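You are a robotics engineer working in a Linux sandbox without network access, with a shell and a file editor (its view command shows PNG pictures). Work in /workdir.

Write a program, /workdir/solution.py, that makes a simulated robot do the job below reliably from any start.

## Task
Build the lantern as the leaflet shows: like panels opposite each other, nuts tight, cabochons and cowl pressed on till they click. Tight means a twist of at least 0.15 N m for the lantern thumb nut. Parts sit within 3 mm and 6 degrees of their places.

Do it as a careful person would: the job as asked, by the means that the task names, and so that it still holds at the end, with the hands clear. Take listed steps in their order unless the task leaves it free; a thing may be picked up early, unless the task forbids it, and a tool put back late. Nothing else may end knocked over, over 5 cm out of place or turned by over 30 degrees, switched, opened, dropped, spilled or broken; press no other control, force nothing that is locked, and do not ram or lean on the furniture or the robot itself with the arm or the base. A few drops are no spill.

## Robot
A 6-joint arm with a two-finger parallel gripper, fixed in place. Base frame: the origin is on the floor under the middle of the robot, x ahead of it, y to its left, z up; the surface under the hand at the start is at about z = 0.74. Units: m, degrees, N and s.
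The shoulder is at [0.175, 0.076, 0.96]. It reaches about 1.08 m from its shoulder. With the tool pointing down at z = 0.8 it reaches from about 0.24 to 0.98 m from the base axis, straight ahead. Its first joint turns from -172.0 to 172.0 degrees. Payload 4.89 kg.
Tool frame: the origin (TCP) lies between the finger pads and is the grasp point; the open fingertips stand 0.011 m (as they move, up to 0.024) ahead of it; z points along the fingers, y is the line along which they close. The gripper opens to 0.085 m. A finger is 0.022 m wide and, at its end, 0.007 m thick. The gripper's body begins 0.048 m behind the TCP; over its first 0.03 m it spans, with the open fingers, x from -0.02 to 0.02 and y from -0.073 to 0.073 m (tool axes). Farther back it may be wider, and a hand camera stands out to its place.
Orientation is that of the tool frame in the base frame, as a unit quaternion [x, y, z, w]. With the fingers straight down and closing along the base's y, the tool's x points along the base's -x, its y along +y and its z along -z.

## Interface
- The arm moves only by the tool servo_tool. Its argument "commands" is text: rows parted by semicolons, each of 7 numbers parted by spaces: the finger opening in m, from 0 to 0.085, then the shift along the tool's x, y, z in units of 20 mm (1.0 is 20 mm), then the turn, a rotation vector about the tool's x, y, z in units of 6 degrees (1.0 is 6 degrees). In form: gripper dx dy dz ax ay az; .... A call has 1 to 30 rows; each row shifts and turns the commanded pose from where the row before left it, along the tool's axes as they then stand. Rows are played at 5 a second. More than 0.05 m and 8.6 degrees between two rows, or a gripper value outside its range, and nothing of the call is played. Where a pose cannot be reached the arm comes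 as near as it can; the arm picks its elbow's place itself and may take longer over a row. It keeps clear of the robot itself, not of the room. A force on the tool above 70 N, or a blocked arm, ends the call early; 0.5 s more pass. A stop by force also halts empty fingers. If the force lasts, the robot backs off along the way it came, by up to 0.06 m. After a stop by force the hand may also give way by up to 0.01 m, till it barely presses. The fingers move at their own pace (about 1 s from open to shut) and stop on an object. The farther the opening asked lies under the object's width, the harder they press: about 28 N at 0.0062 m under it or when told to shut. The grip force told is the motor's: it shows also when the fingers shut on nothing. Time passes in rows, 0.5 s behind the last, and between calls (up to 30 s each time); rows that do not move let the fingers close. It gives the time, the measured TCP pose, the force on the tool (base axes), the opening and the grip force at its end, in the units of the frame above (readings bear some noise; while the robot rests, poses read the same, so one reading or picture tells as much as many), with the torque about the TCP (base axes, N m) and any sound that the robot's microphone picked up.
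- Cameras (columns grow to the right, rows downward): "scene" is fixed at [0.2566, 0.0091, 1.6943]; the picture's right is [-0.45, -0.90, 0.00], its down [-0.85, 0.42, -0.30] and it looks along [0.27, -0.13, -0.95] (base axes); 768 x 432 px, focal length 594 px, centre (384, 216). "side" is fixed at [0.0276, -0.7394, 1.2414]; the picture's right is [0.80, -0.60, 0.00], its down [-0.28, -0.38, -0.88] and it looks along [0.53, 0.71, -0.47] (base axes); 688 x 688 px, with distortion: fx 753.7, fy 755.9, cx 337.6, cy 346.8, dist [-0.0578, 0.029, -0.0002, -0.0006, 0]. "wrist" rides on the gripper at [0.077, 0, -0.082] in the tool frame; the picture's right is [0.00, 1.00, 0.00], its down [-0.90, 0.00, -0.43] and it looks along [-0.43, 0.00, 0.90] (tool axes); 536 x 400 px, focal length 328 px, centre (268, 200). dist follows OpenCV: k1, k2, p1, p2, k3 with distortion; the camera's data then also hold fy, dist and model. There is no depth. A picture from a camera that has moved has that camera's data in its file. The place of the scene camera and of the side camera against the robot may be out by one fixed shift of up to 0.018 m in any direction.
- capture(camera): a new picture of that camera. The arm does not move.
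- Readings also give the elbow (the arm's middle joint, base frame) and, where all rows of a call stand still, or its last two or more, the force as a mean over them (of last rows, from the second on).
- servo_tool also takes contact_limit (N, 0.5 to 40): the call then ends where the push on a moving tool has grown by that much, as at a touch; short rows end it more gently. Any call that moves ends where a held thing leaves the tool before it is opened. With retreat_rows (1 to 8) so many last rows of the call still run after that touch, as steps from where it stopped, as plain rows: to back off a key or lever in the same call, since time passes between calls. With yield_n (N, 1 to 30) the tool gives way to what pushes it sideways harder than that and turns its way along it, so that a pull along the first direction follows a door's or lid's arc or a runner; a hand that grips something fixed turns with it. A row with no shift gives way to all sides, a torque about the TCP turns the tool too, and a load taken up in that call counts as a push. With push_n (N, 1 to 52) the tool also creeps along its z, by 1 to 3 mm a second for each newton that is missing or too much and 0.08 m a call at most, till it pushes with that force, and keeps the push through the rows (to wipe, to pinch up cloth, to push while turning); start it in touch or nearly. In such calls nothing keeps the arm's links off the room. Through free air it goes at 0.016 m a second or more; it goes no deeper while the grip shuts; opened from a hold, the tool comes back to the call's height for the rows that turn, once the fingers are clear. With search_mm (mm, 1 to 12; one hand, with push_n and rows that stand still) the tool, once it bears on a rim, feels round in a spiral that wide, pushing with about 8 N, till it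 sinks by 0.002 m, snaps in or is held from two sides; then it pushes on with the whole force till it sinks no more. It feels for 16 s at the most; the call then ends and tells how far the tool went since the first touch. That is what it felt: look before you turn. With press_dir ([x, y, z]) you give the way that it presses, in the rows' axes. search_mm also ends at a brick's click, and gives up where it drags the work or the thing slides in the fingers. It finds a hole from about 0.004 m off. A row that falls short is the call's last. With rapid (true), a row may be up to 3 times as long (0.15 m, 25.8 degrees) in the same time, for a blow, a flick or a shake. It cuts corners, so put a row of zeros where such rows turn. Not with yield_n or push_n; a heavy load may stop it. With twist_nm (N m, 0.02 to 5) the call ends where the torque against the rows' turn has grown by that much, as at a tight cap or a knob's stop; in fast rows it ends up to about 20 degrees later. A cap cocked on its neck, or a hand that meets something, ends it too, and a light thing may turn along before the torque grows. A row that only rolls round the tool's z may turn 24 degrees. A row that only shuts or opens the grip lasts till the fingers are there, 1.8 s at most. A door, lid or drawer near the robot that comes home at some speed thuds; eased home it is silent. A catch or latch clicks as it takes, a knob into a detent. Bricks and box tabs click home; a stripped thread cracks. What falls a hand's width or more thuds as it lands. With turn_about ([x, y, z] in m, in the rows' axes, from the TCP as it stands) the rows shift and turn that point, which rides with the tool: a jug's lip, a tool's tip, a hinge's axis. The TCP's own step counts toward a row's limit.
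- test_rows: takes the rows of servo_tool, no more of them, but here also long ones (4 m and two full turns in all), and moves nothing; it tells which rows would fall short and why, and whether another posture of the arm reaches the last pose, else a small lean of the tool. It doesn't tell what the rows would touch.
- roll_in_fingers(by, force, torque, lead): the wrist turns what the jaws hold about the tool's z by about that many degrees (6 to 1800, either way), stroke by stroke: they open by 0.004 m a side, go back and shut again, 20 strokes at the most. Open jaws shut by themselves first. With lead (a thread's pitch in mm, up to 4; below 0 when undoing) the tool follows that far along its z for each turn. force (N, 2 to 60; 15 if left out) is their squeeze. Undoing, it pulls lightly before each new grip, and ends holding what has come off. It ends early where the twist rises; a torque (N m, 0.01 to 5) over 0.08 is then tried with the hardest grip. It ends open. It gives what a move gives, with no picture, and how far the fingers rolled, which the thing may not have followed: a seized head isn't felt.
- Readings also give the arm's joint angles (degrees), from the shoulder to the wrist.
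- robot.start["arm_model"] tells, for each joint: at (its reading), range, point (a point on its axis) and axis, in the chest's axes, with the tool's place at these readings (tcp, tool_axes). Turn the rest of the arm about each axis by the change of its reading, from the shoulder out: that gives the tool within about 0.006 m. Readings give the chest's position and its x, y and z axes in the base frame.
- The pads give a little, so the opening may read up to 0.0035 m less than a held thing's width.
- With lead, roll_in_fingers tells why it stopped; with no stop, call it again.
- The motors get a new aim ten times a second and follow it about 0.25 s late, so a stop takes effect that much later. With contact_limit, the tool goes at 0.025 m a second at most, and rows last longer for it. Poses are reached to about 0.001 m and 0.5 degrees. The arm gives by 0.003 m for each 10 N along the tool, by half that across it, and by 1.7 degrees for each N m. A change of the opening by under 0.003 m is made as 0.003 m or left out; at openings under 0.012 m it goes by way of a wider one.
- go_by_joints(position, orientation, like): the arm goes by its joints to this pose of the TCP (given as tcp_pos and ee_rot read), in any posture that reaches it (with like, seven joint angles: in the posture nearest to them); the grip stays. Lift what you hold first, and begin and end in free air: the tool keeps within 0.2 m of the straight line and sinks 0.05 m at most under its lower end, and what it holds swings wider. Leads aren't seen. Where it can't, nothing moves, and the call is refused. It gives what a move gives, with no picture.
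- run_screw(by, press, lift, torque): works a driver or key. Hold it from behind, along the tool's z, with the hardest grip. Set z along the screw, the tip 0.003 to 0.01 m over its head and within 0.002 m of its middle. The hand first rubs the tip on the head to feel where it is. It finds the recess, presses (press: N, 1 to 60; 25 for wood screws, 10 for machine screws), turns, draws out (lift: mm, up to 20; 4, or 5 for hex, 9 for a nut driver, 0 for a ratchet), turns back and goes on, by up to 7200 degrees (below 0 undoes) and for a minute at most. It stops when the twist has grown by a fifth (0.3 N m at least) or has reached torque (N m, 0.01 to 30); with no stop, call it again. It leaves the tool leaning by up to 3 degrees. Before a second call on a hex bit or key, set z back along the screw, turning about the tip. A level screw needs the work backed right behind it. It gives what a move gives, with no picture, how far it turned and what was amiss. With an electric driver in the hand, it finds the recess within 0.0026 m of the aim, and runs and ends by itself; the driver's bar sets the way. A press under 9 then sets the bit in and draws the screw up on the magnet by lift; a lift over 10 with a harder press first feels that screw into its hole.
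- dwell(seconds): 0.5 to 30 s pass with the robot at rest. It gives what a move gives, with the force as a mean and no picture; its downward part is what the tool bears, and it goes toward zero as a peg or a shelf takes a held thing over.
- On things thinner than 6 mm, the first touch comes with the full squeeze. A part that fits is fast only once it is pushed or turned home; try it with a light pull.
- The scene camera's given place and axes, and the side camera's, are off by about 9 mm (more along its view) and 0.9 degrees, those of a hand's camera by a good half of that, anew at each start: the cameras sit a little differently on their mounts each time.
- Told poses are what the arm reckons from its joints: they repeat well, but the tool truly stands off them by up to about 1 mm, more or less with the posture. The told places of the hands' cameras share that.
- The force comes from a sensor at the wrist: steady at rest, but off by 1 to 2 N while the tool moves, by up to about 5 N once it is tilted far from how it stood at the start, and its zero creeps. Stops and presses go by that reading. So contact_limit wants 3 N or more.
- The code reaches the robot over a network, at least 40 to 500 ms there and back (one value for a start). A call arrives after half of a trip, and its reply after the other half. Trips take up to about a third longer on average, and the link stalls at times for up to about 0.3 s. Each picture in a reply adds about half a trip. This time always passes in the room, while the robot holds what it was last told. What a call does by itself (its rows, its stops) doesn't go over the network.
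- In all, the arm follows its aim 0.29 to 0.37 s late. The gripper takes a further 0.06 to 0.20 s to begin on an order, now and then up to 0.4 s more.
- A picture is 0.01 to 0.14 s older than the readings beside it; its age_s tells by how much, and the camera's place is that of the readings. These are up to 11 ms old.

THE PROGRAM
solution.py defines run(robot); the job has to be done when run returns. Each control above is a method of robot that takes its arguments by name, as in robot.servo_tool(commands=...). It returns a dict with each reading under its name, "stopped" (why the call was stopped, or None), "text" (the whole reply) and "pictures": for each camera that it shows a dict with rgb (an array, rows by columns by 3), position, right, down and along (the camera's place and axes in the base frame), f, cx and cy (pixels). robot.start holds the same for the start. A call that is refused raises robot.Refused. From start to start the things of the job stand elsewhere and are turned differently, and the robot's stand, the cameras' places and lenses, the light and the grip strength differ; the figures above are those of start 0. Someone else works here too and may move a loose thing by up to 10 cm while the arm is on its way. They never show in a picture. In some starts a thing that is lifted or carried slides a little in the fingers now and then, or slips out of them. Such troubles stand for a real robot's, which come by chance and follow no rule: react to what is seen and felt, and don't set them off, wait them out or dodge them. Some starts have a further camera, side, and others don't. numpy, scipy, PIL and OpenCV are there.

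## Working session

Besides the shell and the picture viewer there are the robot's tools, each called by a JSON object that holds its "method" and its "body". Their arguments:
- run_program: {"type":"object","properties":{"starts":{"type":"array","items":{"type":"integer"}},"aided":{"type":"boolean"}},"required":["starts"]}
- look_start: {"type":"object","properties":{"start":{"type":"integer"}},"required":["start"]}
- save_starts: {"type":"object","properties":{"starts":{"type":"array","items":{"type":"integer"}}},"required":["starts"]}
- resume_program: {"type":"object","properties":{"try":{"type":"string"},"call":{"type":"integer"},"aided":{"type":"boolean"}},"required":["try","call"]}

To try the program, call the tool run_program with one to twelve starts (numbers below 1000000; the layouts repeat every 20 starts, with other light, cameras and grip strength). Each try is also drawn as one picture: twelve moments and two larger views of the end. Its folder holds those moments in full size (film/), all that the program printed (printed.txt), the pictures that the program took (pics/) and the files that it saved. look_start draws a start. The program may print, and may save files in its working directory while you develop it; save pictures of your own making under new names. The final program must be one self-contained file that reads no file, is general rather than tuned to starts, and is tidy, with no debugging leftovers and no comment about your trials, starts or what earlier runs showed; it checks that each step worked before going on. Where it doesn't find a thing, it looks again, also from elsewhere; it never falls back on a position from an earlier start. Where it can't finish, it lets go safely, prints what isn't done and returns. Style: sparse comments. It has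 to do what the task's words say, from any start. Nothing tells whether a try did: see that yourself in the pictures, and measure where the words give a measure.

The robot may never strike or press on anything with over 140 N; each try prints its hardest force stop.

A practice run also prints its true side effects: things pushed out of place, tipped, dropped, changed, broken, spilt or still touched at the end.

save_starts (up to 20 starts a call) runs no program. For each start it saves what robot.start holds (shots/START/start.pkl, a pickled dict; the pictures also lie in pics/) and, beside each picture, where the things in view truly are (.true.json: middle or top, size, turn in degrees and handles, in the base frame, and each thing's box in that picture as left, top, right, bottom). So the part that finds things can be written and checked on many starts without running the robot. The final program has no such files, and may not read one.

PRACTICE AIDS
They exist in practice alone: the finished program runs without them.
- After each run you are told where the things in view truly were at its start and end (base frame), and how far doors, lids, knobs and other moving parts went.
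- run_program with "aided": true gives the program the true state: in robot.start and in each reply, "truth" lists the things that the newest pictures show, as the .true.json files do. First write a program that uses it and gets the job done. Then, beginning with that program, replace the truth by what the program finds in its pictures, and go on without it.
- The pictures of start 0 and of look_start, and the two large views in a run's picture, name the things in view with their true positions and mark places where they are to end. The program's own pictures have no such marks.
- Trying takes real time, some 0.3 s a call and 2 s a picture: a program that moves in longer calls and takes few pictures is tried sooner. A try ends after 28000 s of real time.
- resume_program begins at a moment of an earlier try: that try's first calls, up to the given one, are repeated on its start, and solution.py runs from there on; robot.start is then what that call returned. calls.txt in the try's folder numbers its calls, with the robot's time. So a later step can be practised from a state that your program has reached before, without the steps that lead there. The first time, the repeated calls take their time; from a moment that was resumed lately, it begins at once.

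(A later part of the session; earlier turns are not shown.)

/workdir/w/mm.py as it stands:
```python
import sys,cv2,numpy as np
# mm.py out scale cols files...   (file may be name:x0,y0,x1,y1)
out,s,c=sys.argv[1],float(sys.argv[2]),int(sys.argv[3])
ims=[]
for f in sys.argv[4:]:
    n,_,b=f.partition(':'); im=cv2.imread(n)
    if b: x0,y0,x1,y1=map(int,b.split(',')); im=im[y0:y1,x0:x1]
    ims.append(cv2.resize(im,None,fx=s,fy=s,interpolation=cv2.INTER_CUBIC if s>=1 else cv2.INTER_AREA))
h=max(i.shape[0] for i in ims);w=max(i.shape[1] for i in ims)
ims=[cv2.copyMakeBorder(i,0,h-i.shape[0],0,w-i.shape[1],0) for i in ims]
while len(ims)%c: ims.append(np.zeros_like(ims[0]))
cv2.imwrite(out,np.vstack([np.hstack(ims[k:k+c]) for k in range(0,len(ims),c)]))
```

View /workdir/w/a.png

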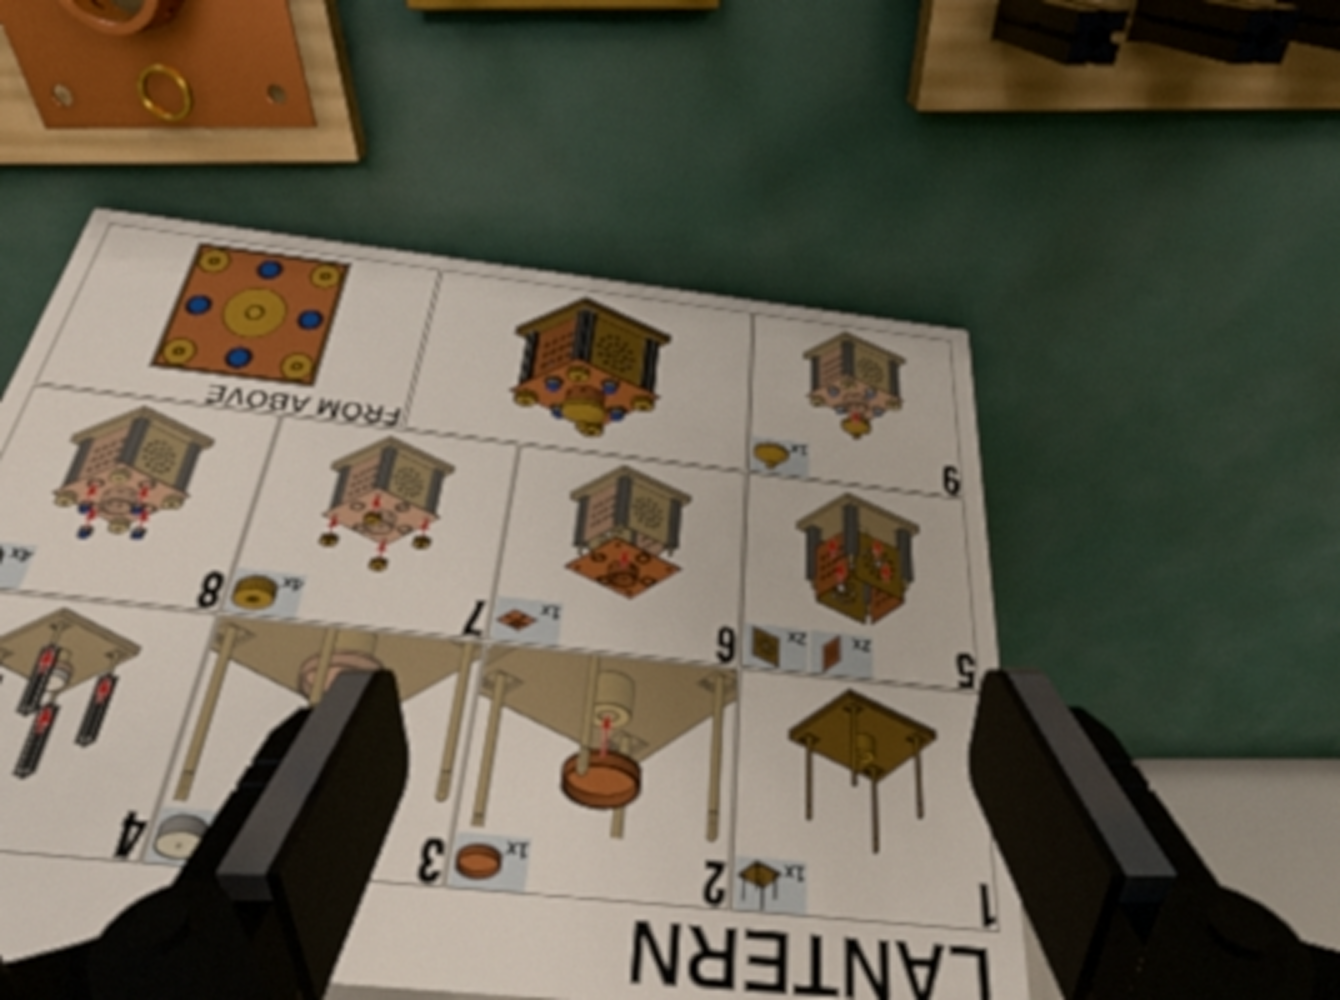

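View /workdir/w/b.png

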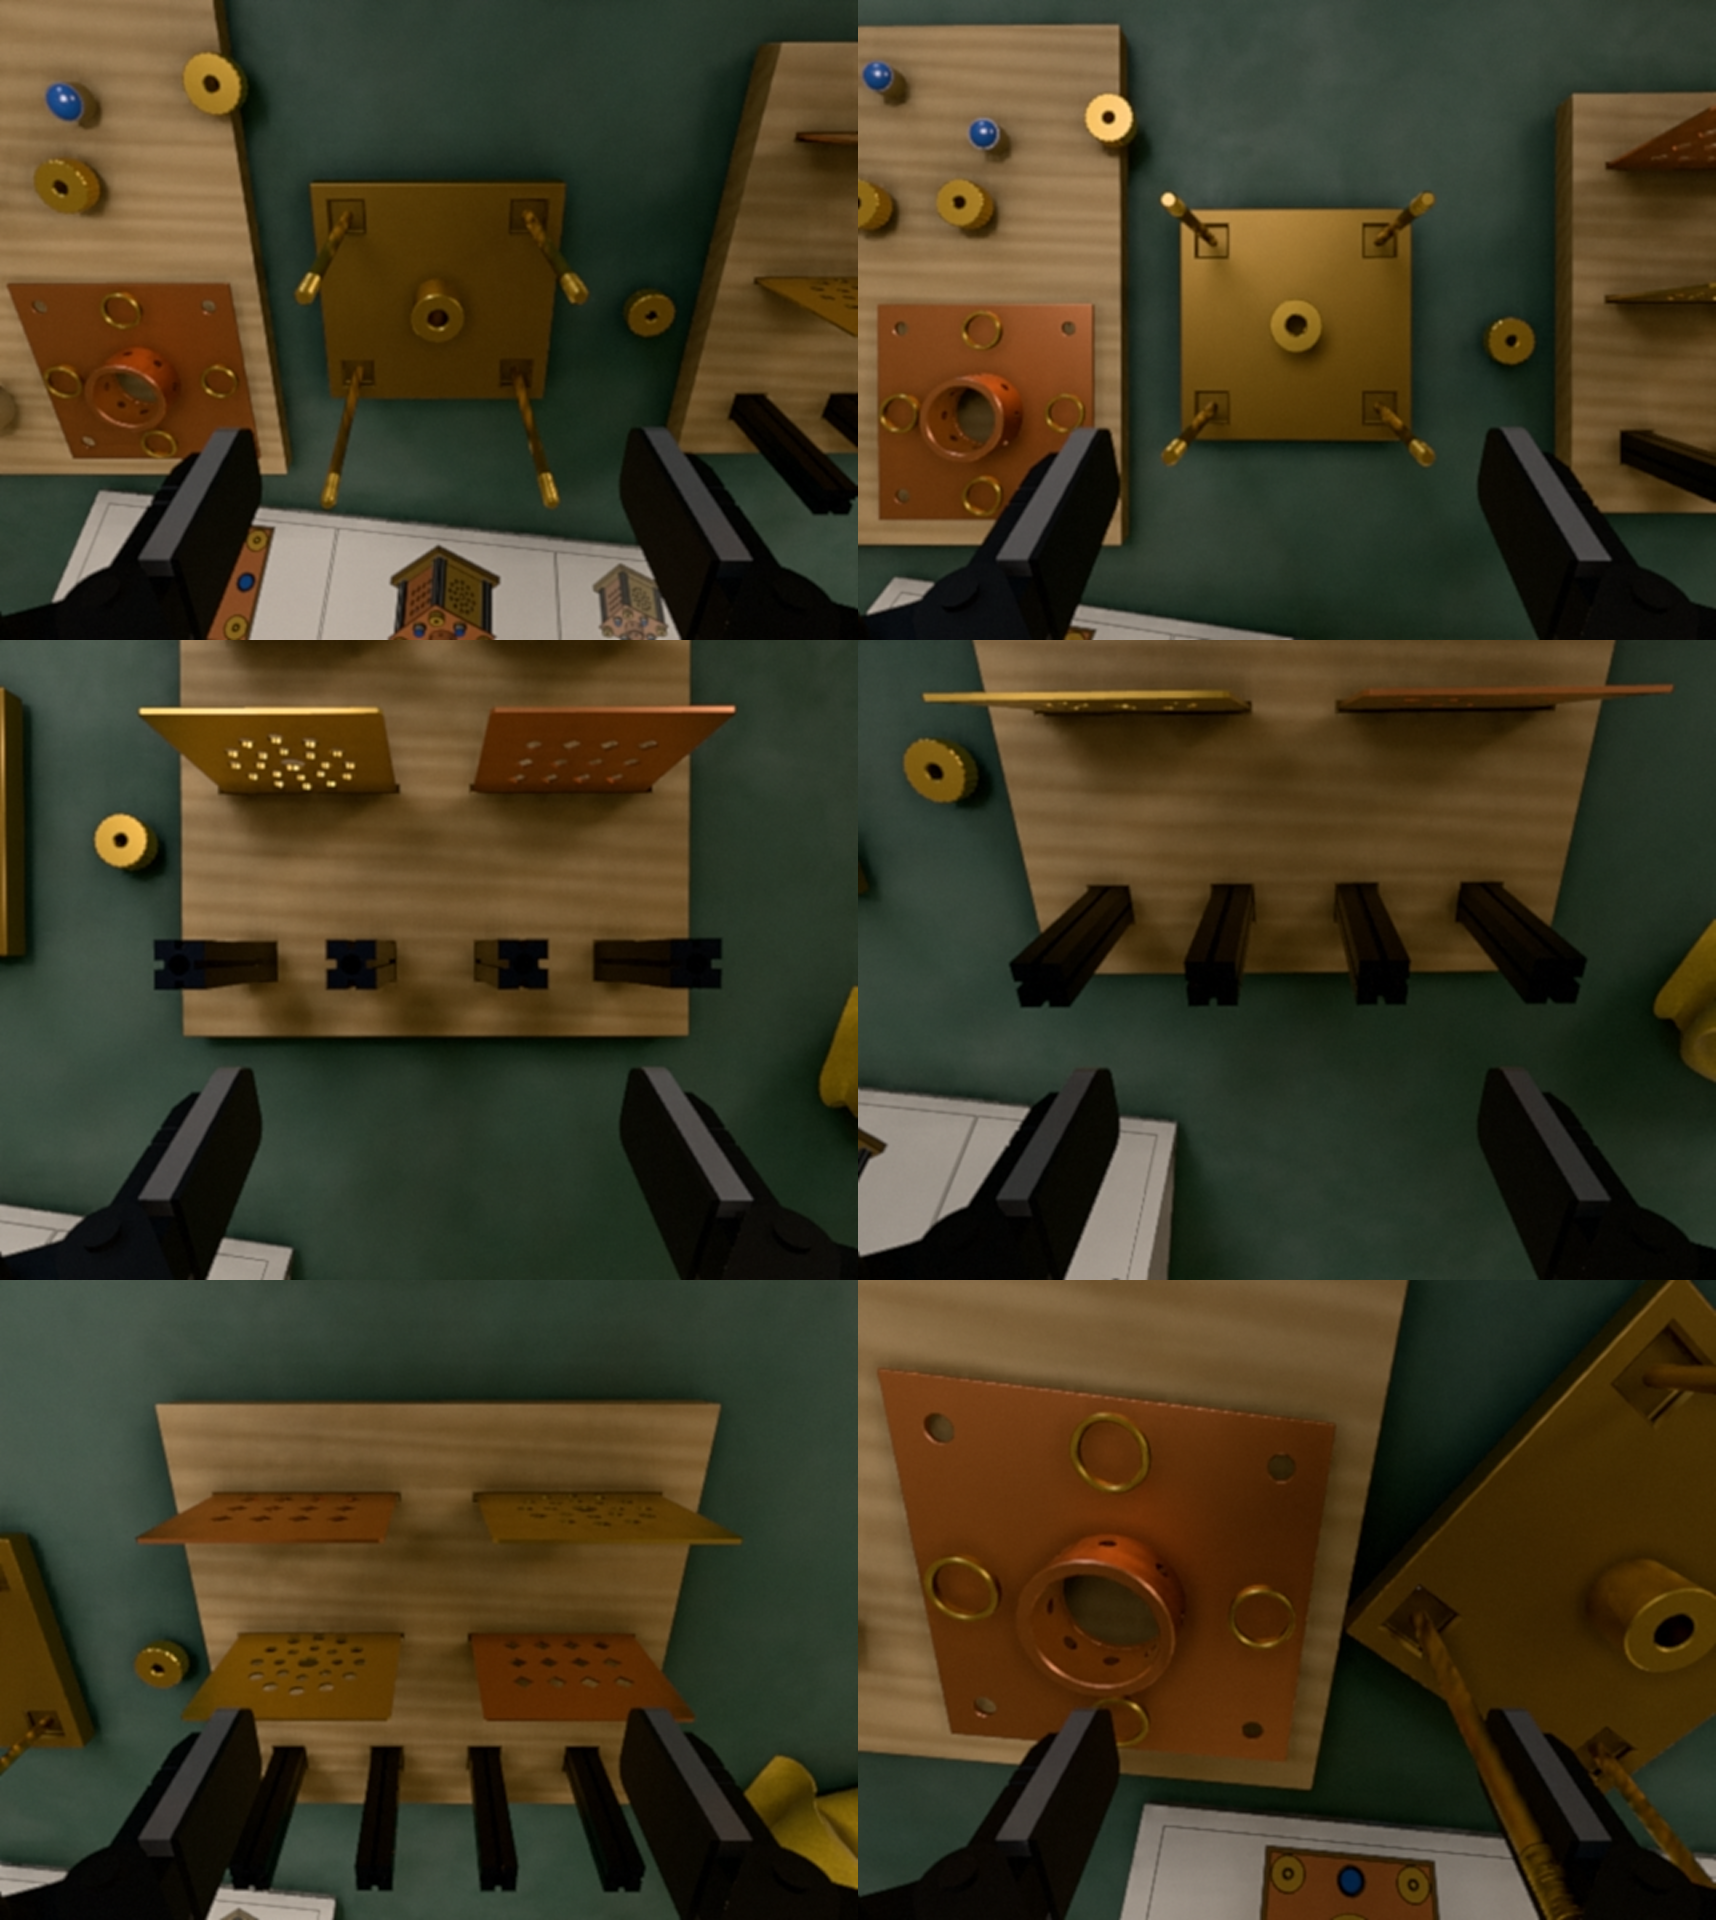

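```bash
cd /workdir; cat > w/xlib.py <<'E'
import time, pickle
import numpy as np, cv2
from scipy.spatial.transform import Rotation as Rot
np.set_printoptions(precision=4,suppress=True,linewidth=200)
CAM=np.array([0.077,0,-0.082])
def down(yaw): return Rot.from_euler('z',yaw,degrees=True)*Rot.from_quat([0,1,0,0])
class X:
    def __init__(s,robot):
        s.robot=robot; s.r=robot.start; s.g=0.085; s.log=[]
    @property
    def p(s): return np.array(s.r['tcp_pos'])
    @property
    def R(s): return Rot.from_quat(s.r['ee_rot'])
    def show(s,tag=''):
        r=s.r
        print(tag,'t',r['t'],r['tcp_pos'],np.round((s.R*down(0).inv()).as_euler('zyx',degrees=True),2),'F',r['ft_force'],r['ft_torque'],'w',r['width'],r['grasp_force'],r['stopped'],[l for l in r['text'].split('\n') if l.split(':')[0] not in ('t','tcp_pos','ee_rot','ft_force','ft_torque','width','grasp_force','joint angles','elbow','chest position','chest axes',"joints allow a turn about the tool's z of")])
    def move(s,p,R=None,step=0.04,still=0,quiet=False,**kw):
        p=np.array(p,float); p0=s.p; R0=s.R; R=R0 if R is None else R
        rv=(R0.inv()*R).as_rotvec(degrees=True)
        n=max(1,int(np.ceil(max(np.linalg.norm(p-p0)/step,np.linalg.norm(rv)/8))))
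        rows=[]
        for i in range(n):
            Ri=R0*Rot.from_rotvec(rv*i/n,degrees=True)
            d=Ri.inv().apply((p-p0)/n)/0.02
            rows.append(' '.join(f'{x:.5f}' for x in [s.g,*d,*(rv/n/6)]))
        rows+=[f'{s.g} 0 0 0 0 0 0']*still
        for k in range(0,len(rows),30):
            s.r=s.robot.servo_tool(commands=';'.join(rows[k:k+30]),**kw)
            if s.r['stopped']: break
        if not quiet: s.show(f'mv {p}')
    def grip(s,g,n=2):
        s.g=g; s.r=s.robot.servo_tool(commands=';'.join([f'{g} 0 0 0 0 0 0']*n)); s.show('grip')
    def travel(s,p,R,z=0.93):
        p=np.array(p,float)
        if s.p[2]<z-0.005: s.move([*s.p[:2],z],quiet=True)
        s.move([*p[:2],max(z,p[2])],R,quiet=p[2]<z,still=2)
        if p[2]<z: s.move(p,R,still=2)
    def cap(s,tag,cam='wrist'):
        c=s.robot.capture(camera=cam); pic=c['pictures'][cam]
        s.log.append(dict(tag=tag,pic=pic,p=s.p,q=s.r['ee_rot'],w=s.r['width'],truth=c.get('truth')))
        cv2.imwrite(f'{tag}.png',pic['rgb'][:,:,::-1]); return c
    def look(s,tag,pt,dist,yaw,tilt,roll=0):
        R=down(yaw)*Rot.from_euler('yx',[tilt,roll],degrees=True)
        cam=np.array(pt)-dist*R.apply([-0.43,0,0.903])
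        s.travel(cam-R.apply(CAM),R); return s.cap(tag)
    def save(s): pickle.dump(s.log,open('log.pkl','wb'))
E
cat w/xlib.py - > solution.py <<'E'
def run(robot):
    x=X(robot)
    x.look('leafA',[0.80,0.0,0.90],0.22,0,-15)
    x.look('leafB',[0.80,-0.15,0.90],0.22,0,-15)
    x.look('base0',[0.491,-0.146,0.78],0.21,0,25)
    x.look('base1',[0.491,-0.146,0.78],0.22,0,0)
    x.look('base2',[0.491,-0.146,0.78],0.24,0,-25)
    x.look('base3',[0.491,-0.146,0.78],0.22,90,0)
    x.look('post0',[0.556,0.088,0.832],0.13,0,25)
    x.look('post1',[0.556,0.088,0.832],0.13,90,0)
    x.look('roof0',[0.538,-0.312,0.76],0.16,0,25)
    x.look('roof1',[0.538,-0.312,0.76],0.17,0,-15)
    x.look('cup0',[0.52,-0.43,0.76],0.14,0,25)
    x.look('cup1',[0.50,-0.43,0.76],0.16,0,-20)
    x.look('cowl0',[0.41,-0.41,0.76],0.15,0,25)
    x.look('cowl1',[0.41,-0.41,0.77],0.16,0,-20)
    x.look('nut0',[0.41,-0.31,0.76],0.14,0,25)
    x.look('nut1',[0.41,-0.31,0.76],0.16,0,-20)
    x.save()
E
```

```text
(no output)
```

{"method": "run_program", "body": {"starts": [0], "aided": true}}

```text
start 0: the program ran to its end; ended at 99 s after 59 calls; force stops 0; side effects: none; picture: runs/003_start0/film.png
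truly, at the start (base frame, m): lantern base middle [0.491, -0.146, 0.796], turned -90.0 degrees; grooved post middle [0.556, 0.196, 0.788], turned -90.0 degrees; grooved post middle [0.556, 0.142, 0.788], turned -90.0 degrees; grooved post middle [0.556, 0.088, 0.788], turned -90.0 degrees; grooved post middle [0.556, 0.034, 0.788], turned -90.0 degrees; brass lantern panel middle [0.406, 0.172, 0.785], turned -90.0 degrees; brass lantern panel middle [0.476, 0.058, 0.785], turned -90.0 degrees; copper lantern panel middle [0.406, 0.058, 0.785], turned -90.0 degrees; copper lantern panel middle [0.476, 0.172, 0.785], turned -90.0 degrees; candle cup middle [0.492, -0.438, 0.754], turned -90.0 degrees; tea light middle [0.554, -0.412, 0.762], turned 173.0 degrees; lantern roof middle [0.538, -0.312, 0.765], turned -90.0 degrees; lantern thumb nut middle [0.5, -0.03, 0.747], turned 95.0 degrees; resin cabochon middle [0.392, -0.307, 0.762], turned 124.0 degrees; lantern thumb nut middle [0.428, -0.318, 0.761], turned -90.0 degrees; resin cabochon middle [0.362, -0.362, 0.762], turned -90.0 degrees
truly, at the end (base frame, m): lantern base middle [0.491, -0.146, 0.796], turned -90.0 degrees; grooved post middle [0.556, 0.196, 0.788], turned -90.0 degrees; grooved post middle [0.556, 0.142, 0.788], turned -90.0 degrees; grooved post middle [0.556, 0.088, 0.788], turned -90.0 degrees; grooved post middle [0.556, 0.034, 0.788], turned -90.0 degrees; brass lantern panel middle [0.406, 0.172, 0.785], turned -90.0 degrees; brass lantern panel middle [0.476, 0.058, 0.785], turned -90.0 degrees; copper lantern panel middle [0.406, 0.058, 0.785], turned -90.0 degrees; copper lantern panel middle [0.476, 0.172, 0.785], turned -90.0 degrees; candle cup middle [0.492, -0.438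, 0.754], turned -90.0 degrees; tea light middle [0.554, -0.412, 0.762], turned 173.0 degrees; lantern roof middle [0.538, -0.312, 0.765], turned -90.0 degrees; lantern thumb nut middle [0.5, -0.03, 0.747], turned 95.0 degrees; resin cabochon middle [0.392, -0.307, 0.762], turned 124.0 degrees; lantern thumb nut middle [0.428, -0.318, 0.761], turned -90.0 degrees; resin cabochon middle [0.362, -0.362, 0.762], turned -90.0 degrees
ean force: [0.2, 1.05, -0.75]']
mv [ 0.5244 -0.146   0.8832] t 11.3 [0.5243, -0.1457, 0.8832] [-0.21 25.07  0.4 ] F [-0.3, -0.2, 0.8] [0.05, -0.05, -0.03] w 0.0852 0.1 None ['mean force: [-0.19, -0.26, 0.4]']
mv [ 0.4734 -0.146   0.8967] t 16.8 [0.4724, -0.1461, 0.897] [ 0.11  0.34 -0.  ] F [-0.1, 1.0, -0.1] [-0.15, -0.01, 0.01] w 0.0852 0.2 None ['mean force: [0.2, 0.76, -0.3]']
mv [ 0.4103 -0.146   0.891 ] t 22.2 [0.4107, -0.146, 0.8907] [ -0.12 -25.18  -0.03] F [0.2, 1.8, -0.6] [-0.27, -0.02, -0.1] w 0.0852 0.0 None ['mean force: [0.56, 1.21, -0.72]']
mv [ 0.491  -0.1636  0.8967] t 29.2 [0.4908, -0.1632, 0.8973] [89.84  0.16  0.49] F [-0.1, 0.5, 0.0] [-0.07, -0.02, 0.01] w 0.0852 0.1 None ['mean force: [0.2, 0.43, -0.31]']
mv [0.5901 0.088  0.8552] t 36.3 [0.5894, 0.0881, 0.8547] [-0.22 25.07 -0.07] F [-0.3, 0.1, 0.7] [0.0, -0.04, -0.01] w 0.0852 0.0 None ['mean force: [0.02, 0.35, 0.02]']
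mv [0.556  0.1091 0.8674] t 43.6 [0.5563, 0.1086, 0.867] [90.32  0.08 -0.24] F [-0.1, 1.0, 0.5] [-0.17, -0.01, 0.0] w 0.0852 0.2 None ['mean force: [0.22, 0.91, -0.06]']
mv [ 0.5718 -0.312   0.8132] t 51.1 [0.5722, -0.3124, 0.813] [-0.05 24.96  0.25] F [-0.2, 0.0, 1.4] [0.02, -0.1, -0.02] w 0.0852 0.1 None ['mean force: [0.07, -0.27, 0.51]']
mv [ 0.5233 -0.312   0.8301] t 57.5 [0.5226, -0.3116, 0.8303] [  0.27 -14.7    0.27] F [-0.7, 1.4, 0.3] [-0.23, -0.08, -0.05] w 0.0852 0.0 None ['mean force: [-0.14, 1.11, -0.26]']
mv [ 0.554  -0.43    0.7932] t 64.1 [0.5545, -0.4303, 0.7925] [ 0.   25.07 -0.  ] F [-0.3, 0.4, 1.2] [-0.01, -0.08, 0.01] w 0.0852 0.1 None ['mean force: [-0.18, -0.31, 0.52]']
mv [ 0.4863 -0.43    0.8215] t 70.9 [0.4855, -0.43, 0.8215] [  0.08 -19.81  -0.22] F [-0.2, 0.9, -0.3] [-0.17, -0.06, -0.03] w 0.0852 0.0 None ['mean force: [-0.04, 0.75, -0.66]']
mv [ 0.4439 -0.41    0.8032] t 77.7 [0.444, -0.4096, 0.8034] [ 0.18 24.96 -0.27] F [-0.8, 0.2, 1.4] [0.0, -0.16, 0.0] w 0.0852 0.1 None ['mean force: [-0.4, -0.36, 0.72]']
mv [ 0.3963 -0.41    0.8315] t 84.4 [0.3959, -0.4099, 0.8315] [  0.   -20.04  -0.  ] F [-0.1, 1.1, -0.3] [-0.2, -0.02, -0.05] w 0.0852 0.1 None ['mean force: [-0.19, 0.79, -0.57]']
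mv [ 0.444  -0.31    0.7932] t 91.3 [0.4444, -0.3098, 0.7927] [-0.52 24.96  0.23] F [-0.7, -0.2, 0.6] [0.05, -0.08, -0.03] w 0.0852 0.1 None ['mean force: [-0.35, -0.48, 0.26]']
mv [ 0.3963 -0.31    0.8215] t 98.2 [0.3961, -0.3093, 0.8217] [  0.16 -19.92   0.26] F [-0.2, 0.8, -0.2] [-0.16, -0.02, -0.04] w 0.0852 0.1 None ['mean force: [0.17, 0.56, -0.41]']
```

```bash
cd /workdir/runs/003_start0; ls . files 2>/dev/null| head -30; python3 - <<'E'
import cv2,numpy as np,glob
a=[cv2.resize(cv2.imread(glob.glob(f'**/{n}.png',recursive=True)[0])[::-1,::-1],None,fx=1.8,fy=1.8,interpolation=cv2.INTER_CUBIC) for n in('leafA','leafB')]
cv2.imwrite('/workdir/w/a.png',np.hstack(a))
E
```

```text
.:
base0.png
base1.png
base2.png
base3.png
calls.txt
cowl0.png
cowl1.png
cup0.png
cup1.png
film
film.png
leafA.png
leafB.png
log.pkl
nut0.png
nut1.png
pics
post0.png
post1.png
printed.txt
roof0.png
roof1.png
solution.py
```

View /workdir/w/a.png

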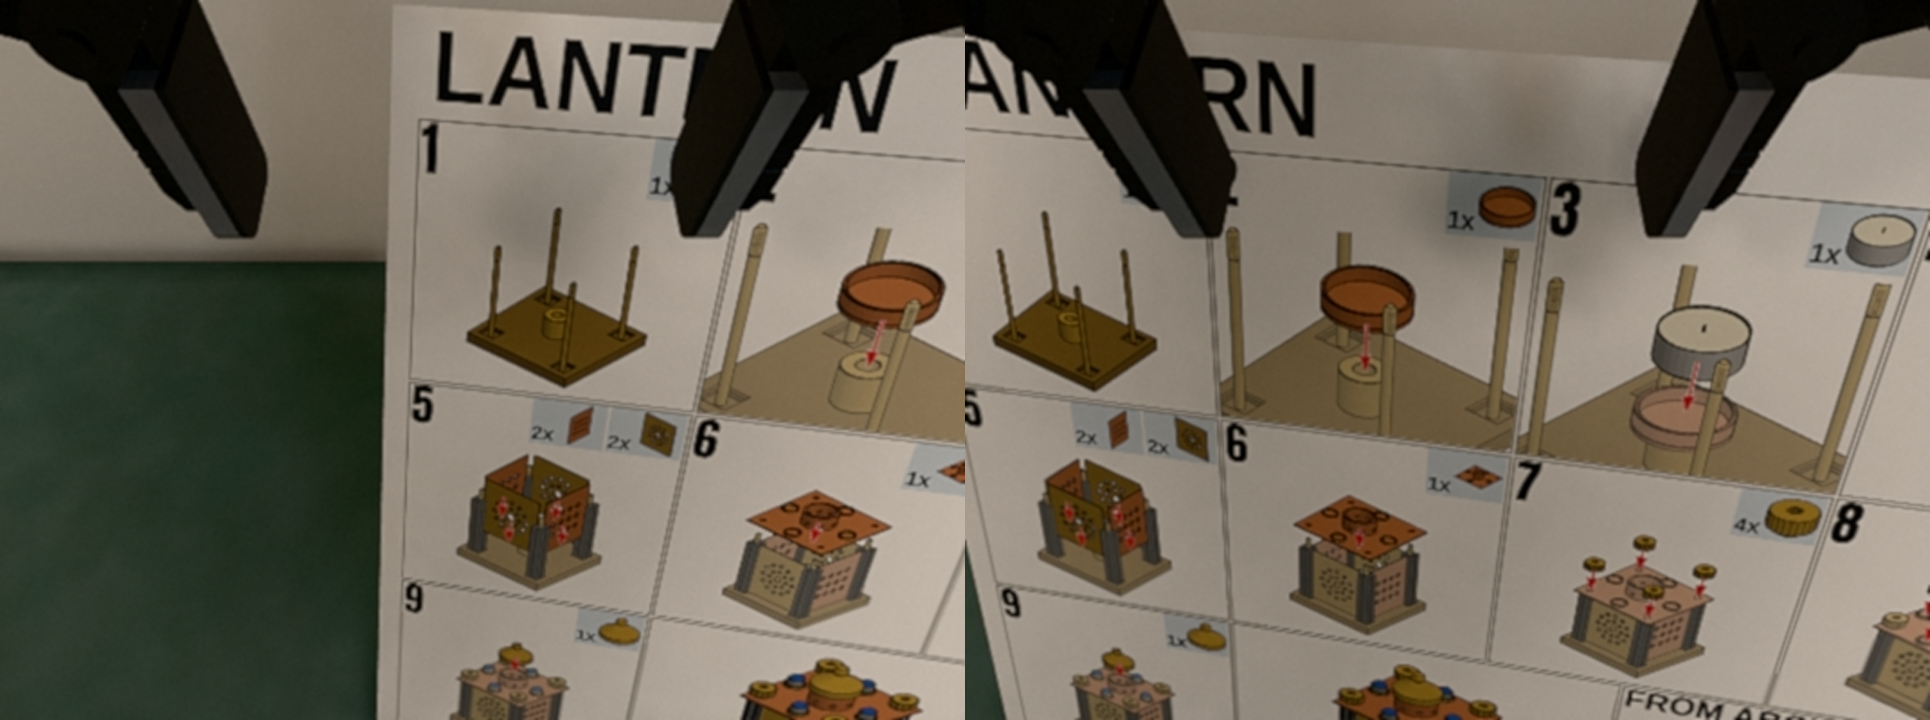

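```bash
cd /workdir/runs/003_start0; python3 /workdir/w/mm.py /workdir/w/a.png 1.6 2 base0.png base1.png base2.png post0.png roof0.png roof1.png;  python3 /workdir/w/mm.py /workdir/w/b.png 1.6 2 cup0.png cup1.png cowl0.png cowl1.png nut0.png nut1.png
```

```text
(no output)
```

View /workdir/w/a.png

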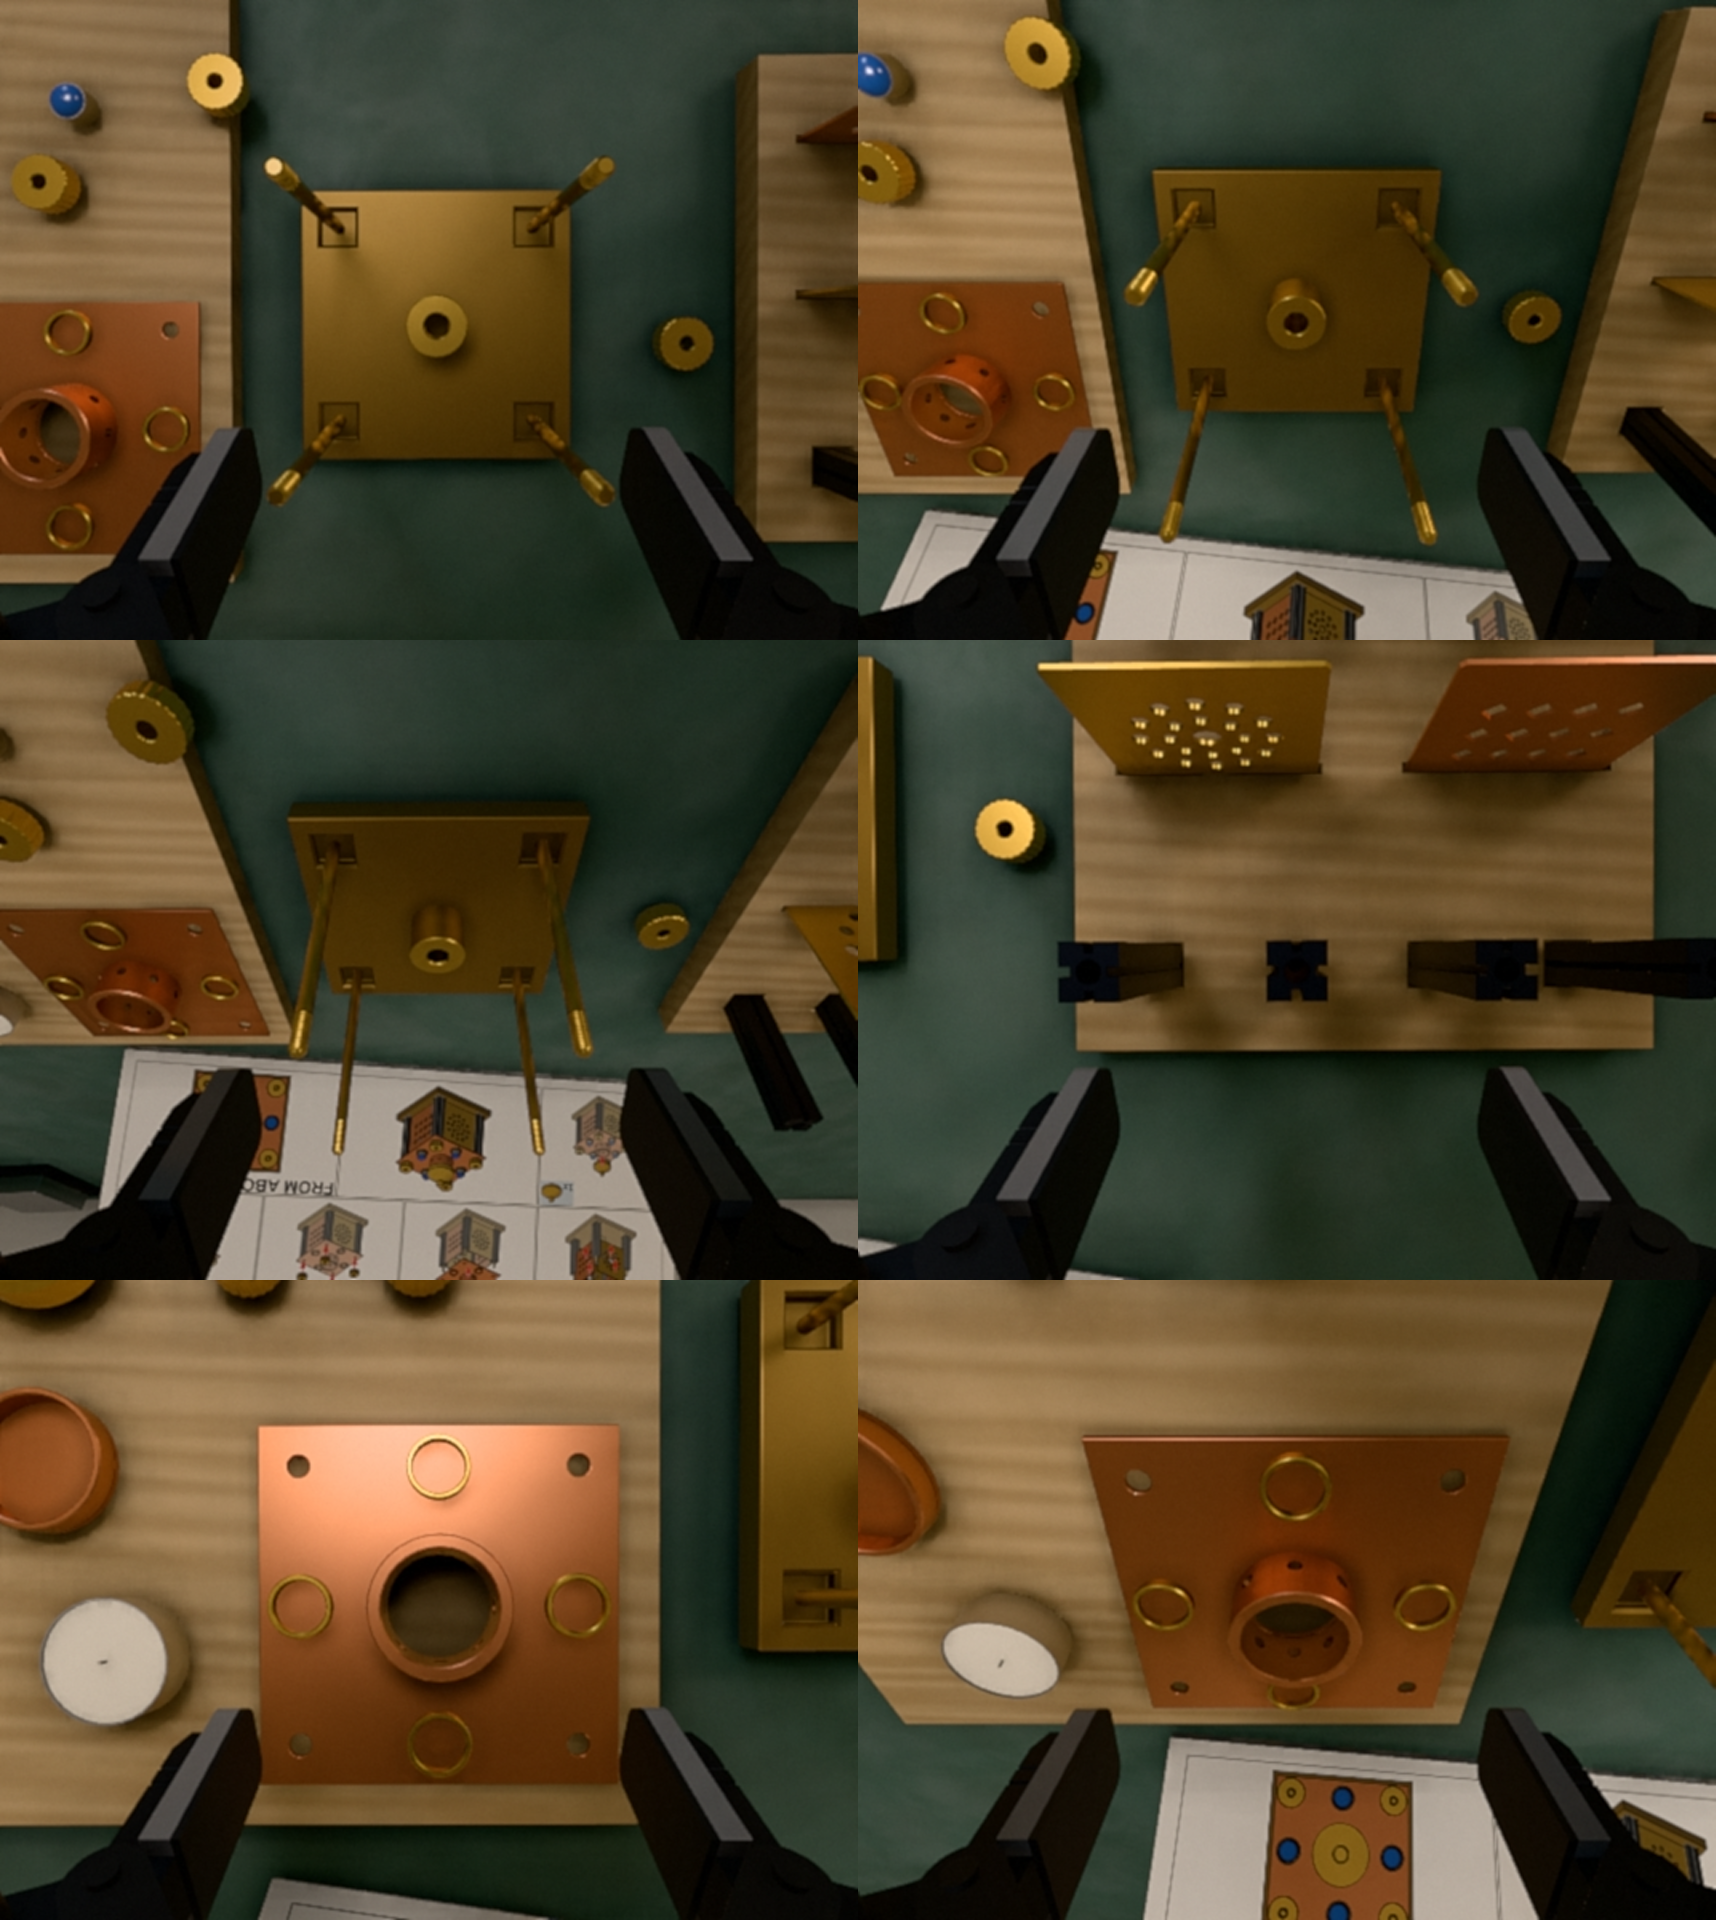

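View /workdir/w/b.png

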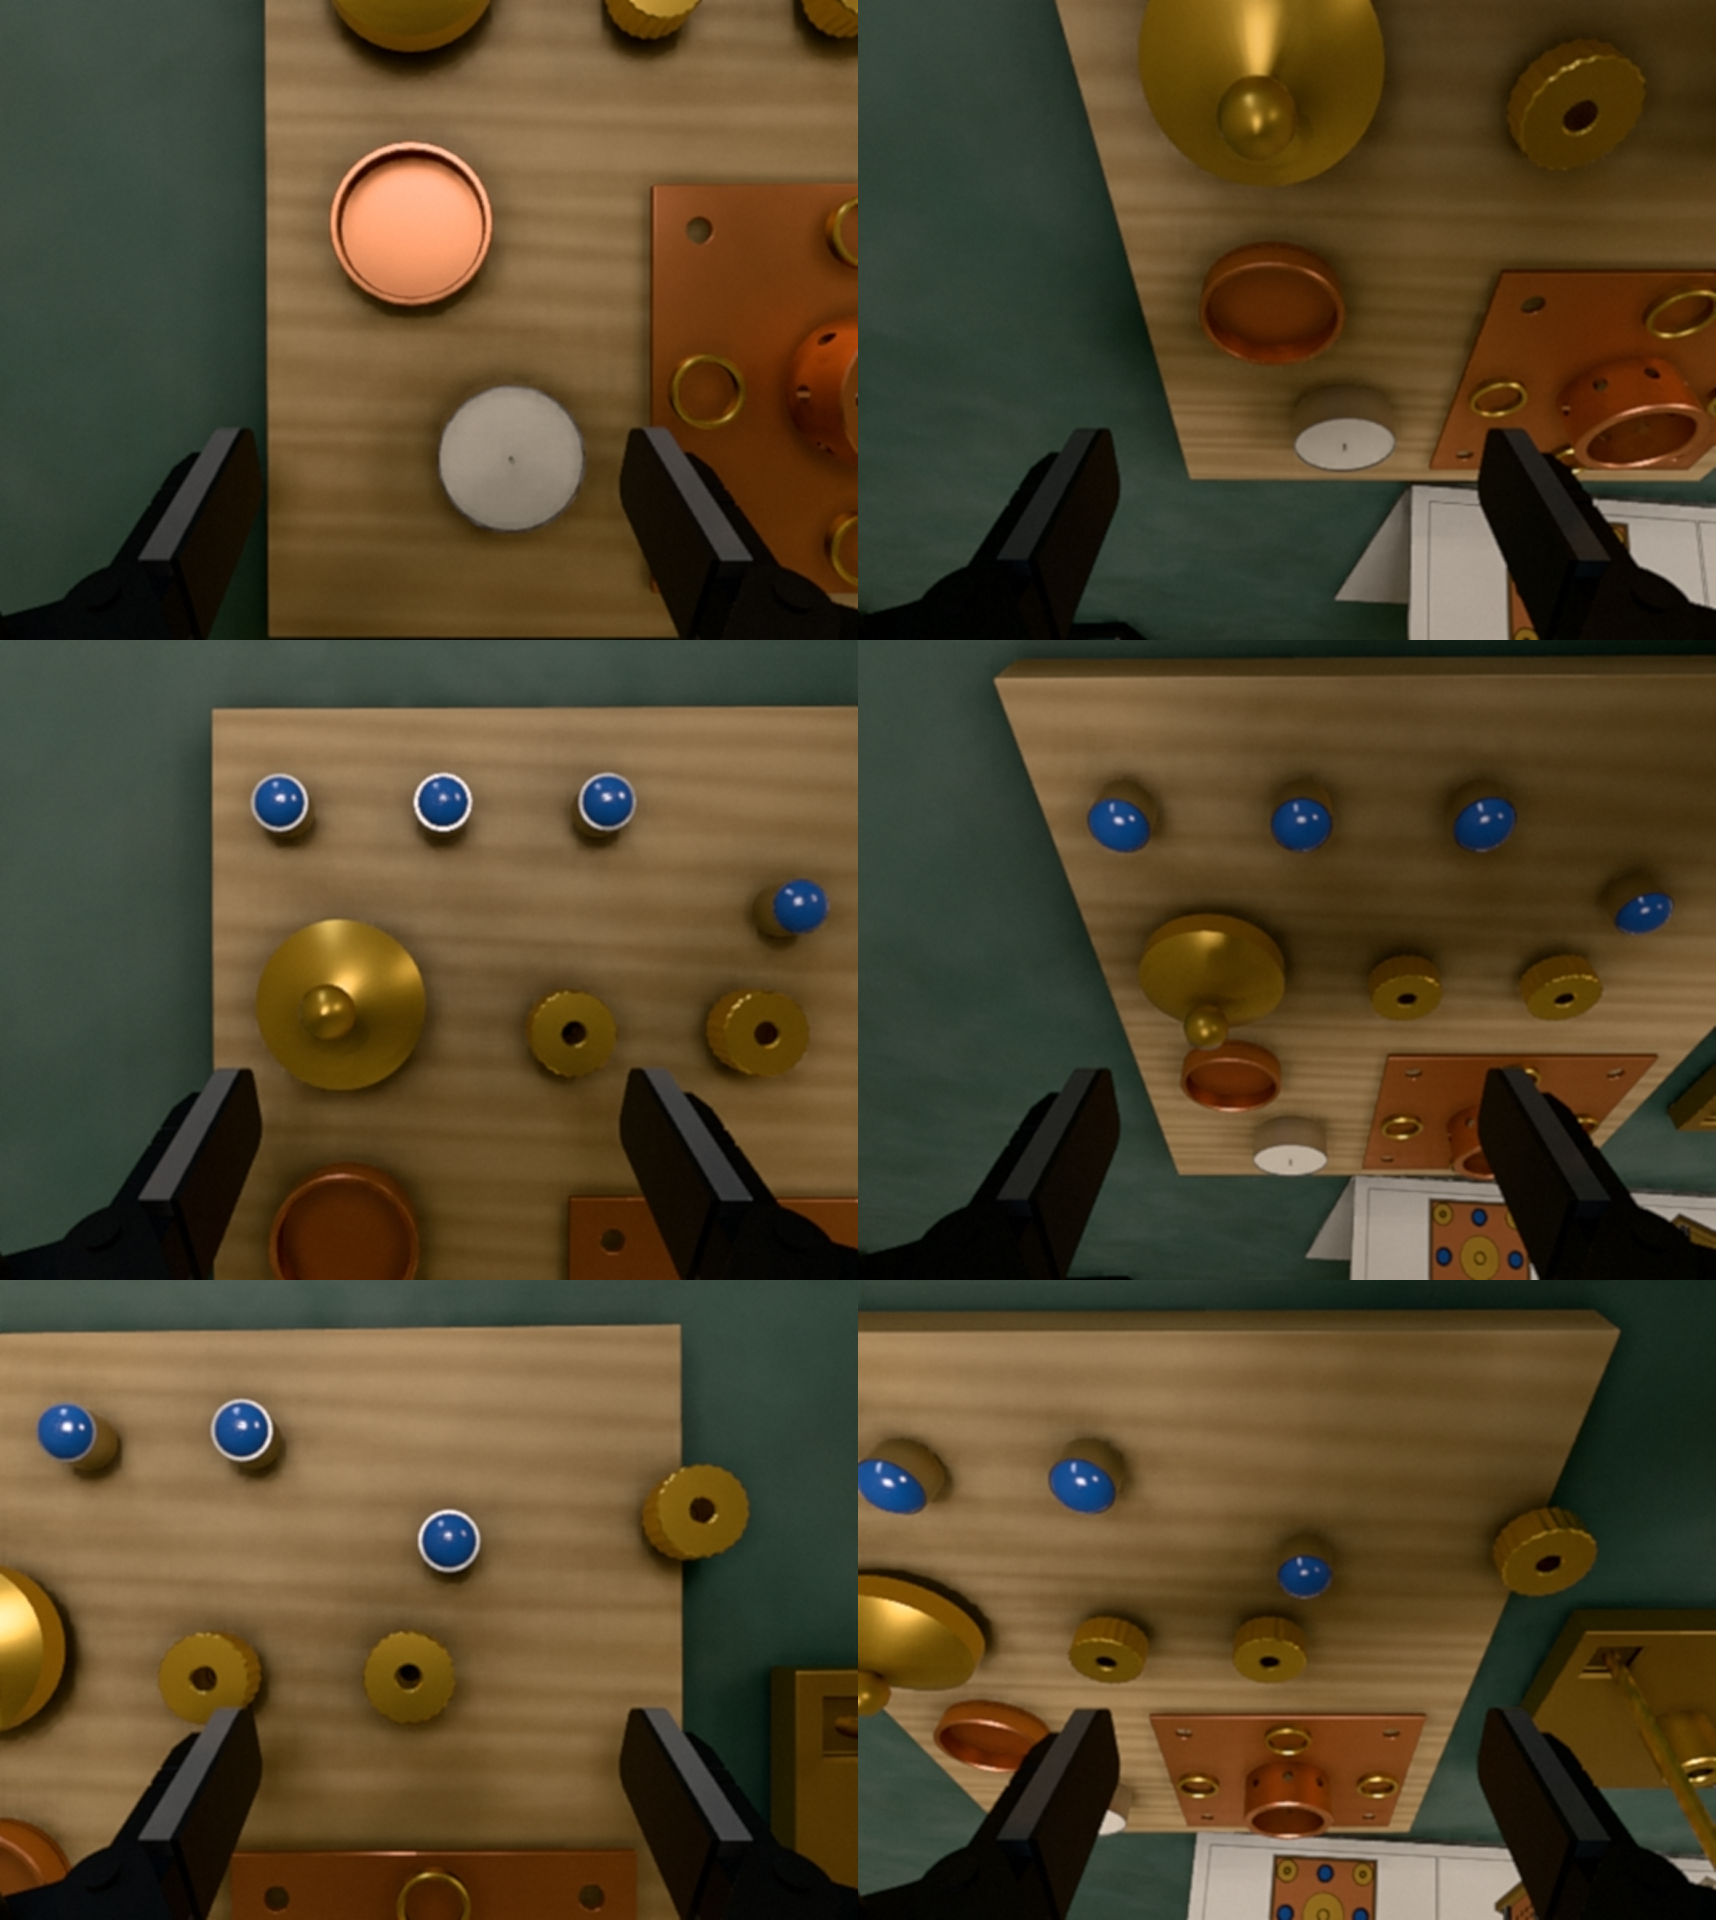

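```bash
cd /workdir; cat w/xlib.py - > solution.py <<'E'
def run(robot):
    x=X(robot)
    R=down(0); p=np.array([0.5,-0.146,0.93])
    x.travel(p,R)
    for i in range(6): x.move(p,R)
    for i in range(3): x.move(p,R,still=2)
    for i in range(3):
        x.r=robot.servo_tool(commands='0.085 0 0 0 0 0 0'); x.show('still')
    for i in range(4):
        x.r=robot.servo_tool(commands='0.085 0.01 0 0 0 0 0'); x.show('0.2mm')
    for i in range(4):
        x.r=robot.servo_tool(commands='0.085 0 0 0.25 0 0 0'); x.show('5mm z')
    for i in range(2):
        x.r=robot.servo_tool(commands='0.085 0 0 0.25 0 0 0',contact_limit=5); x.show('5mm z cl')
    for i in range(2):
        x.r=robot.dwell(seconds=1); x.show('dwell')
    print(x.r)
    for g in (0.06,0.04,0.02,0.01,0.0):
        x.grip(g); x.cap(f'g{int(g*1000)}')
E
python3 - <<'E'
import pickle,numpy as np
from scipy.spatial.transform import Rotation as Rot
np.set_printoptions(precision=4,suppress=True,linewidth=200)
for e in pickle.load(open('runs/003_start0/log.pkl','rb'))[:8]:
    c=e['pic'];R=Rot.from_quat(e['q']); Rc=np.array([c['right'],c['down'],c['along']]).T
    print(e['tag'],R.inv().apply(c['position']-e['p']),(R.inv().as_matrix()@Rc).T.ravel())
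import cv2
ims=[]
for i in range(12):
    d=pickle.load(open(f'shots/{i}/start.pkl','rb'));c=d['pictures']['wrist'];R=Rot.from_quat(d['ee_rot']); Rc=np.array([c['right'],c['down'],c['along']]).T
    print(i,R.inv().apply(c['position']-d['tcp_pos']),(R.inv().as_matrix()@Rc).T.ravel())
    ims.append(c['rgb'][:,:,::-1])
cv2.imwrite('w/a.png',np.vstack([np.hstack(ims[k:k+3]) for k in range(0,12,3)]))
E
```

```text
leafA [ 0.0772 -0.     -0.0823] [-0.0012  1.     -0.0007 -0.9027 -0.0014 -0.4301 -0.4301  0.0002  0.9027]
leafB [ 0.0772  0.0002 -0.0819] [-0.0013  1.     -0.0004 -0.9021 -0.0014 -0.4313 -0.4313 -0.0002  0.9022]
base0 [ 0.0774 -0.     -0.0816] [-0.0004  1.      0.0014 -0.9026  0.0002 -0.4306 -0.4306 -0.0014  0.9026]
base1 [ 0.0772 -0.     -0.0816] [-0.001   1.     -0.     -0.9023 -0.0009 -0.431  -0.431  -0.0005  0.9023]
base2 [ 0.0772  0.0003 -0.0823] [-0.0013  1.      0.0008 -0.9027 -0.0008 -0.4303 -0.4303 -0.0013  0.9027]
base3 [ 0.0767  0.0007 -0.0822] [-0.0031  1.      0.0019 -0.9029 -0.0019 -0.4298 -0.4298 -0.0031  0.903 ]
post0 [ 0.0774  0.0004 -0.0821] [-0.0018  1.      0.0001 -0.9025 -0.0016 -0.4309 -0.4309 -0.0009  0.9024]
post1 [ 0.0767  0.0005 -0.082 ] [-0.0024  1.     -0.001  -0.9025 -0.0026 -0.4309 -0.4308 -0.0001  0.9025]
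0 [ 0.0772  0.0003 -0.0819] [-0.0011  1.     -0.0004 -0.9032 -0.0013 -0.4292 -0.4292 -0.0001  0.9032]
1 [ 0.0772  0.0003 -0.0821] [ 0.0005  1.     -0.0001 -0.9031  0.0004 -0.4295 -0.4295  0.0003  0.9031]
2 [ 0.0763  0.0006 -0.082 ] [ 0.0001  1.      0.0017 -0.902   0.0008 -0.4316 -0.4316 -0.0015  0.9021]
3 [ 0.0768 -0.0004 -0.0822] [ 0.0005  1.      0.0003 -0.903   0.0006 -0.4295 -0.4295  0.      0.903 ]
4 [ 0.0775 -0.     -0.0818] [-0.0017  1.     -0.0004 -0.903  -0.0017 -0.4296 -0.4296 -0.0004  0.903 ]
5 [ 0.0774 -0.0002 -0.0817] [ 0.0003  1.      0.0008 -0.9019  0.0007 -0.4318 -0.4318 -0.0006  0.9019]
6 [ 0.0769  0.0002 -0.0818] [-0.0004  1.     -0.0001 -0.9024 -0.0003 -0.431  -0.431  -0.0001  0.9024]
7 [ 0.0767  0.0004 -0.082 ] [-0.0018  1.      0.0019 -0.9029 -0.0008 -0.4298 -0.4298 -0.0025  0.9029]
8 [ 0.0772 -0.0001 -0.0817] [-0.0007  1.     -0.001  -0.9024 -0.001  -0.4307 -0.4307  0.0005  0.9024]
9 [ 0.0764  0.     -0.0819] [ 0.001   1.     -0.0008 -0.9026  0.0005 -0.4306 -0.4306  0.0011  0.9026]
10 [ 0.077   0.0006 -0.0819] [-0.0002  1.      0.0004 -0.9022 -0.0001 -0.4312 -0.4312 -0.0005  0.9022]
11 [ 0.0766 -0.0005 -0.0816] [-0.0012  1.      0.     -0.9027 -0.001  -0.4303 -0.4303 -0.0006  0.9027]
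```

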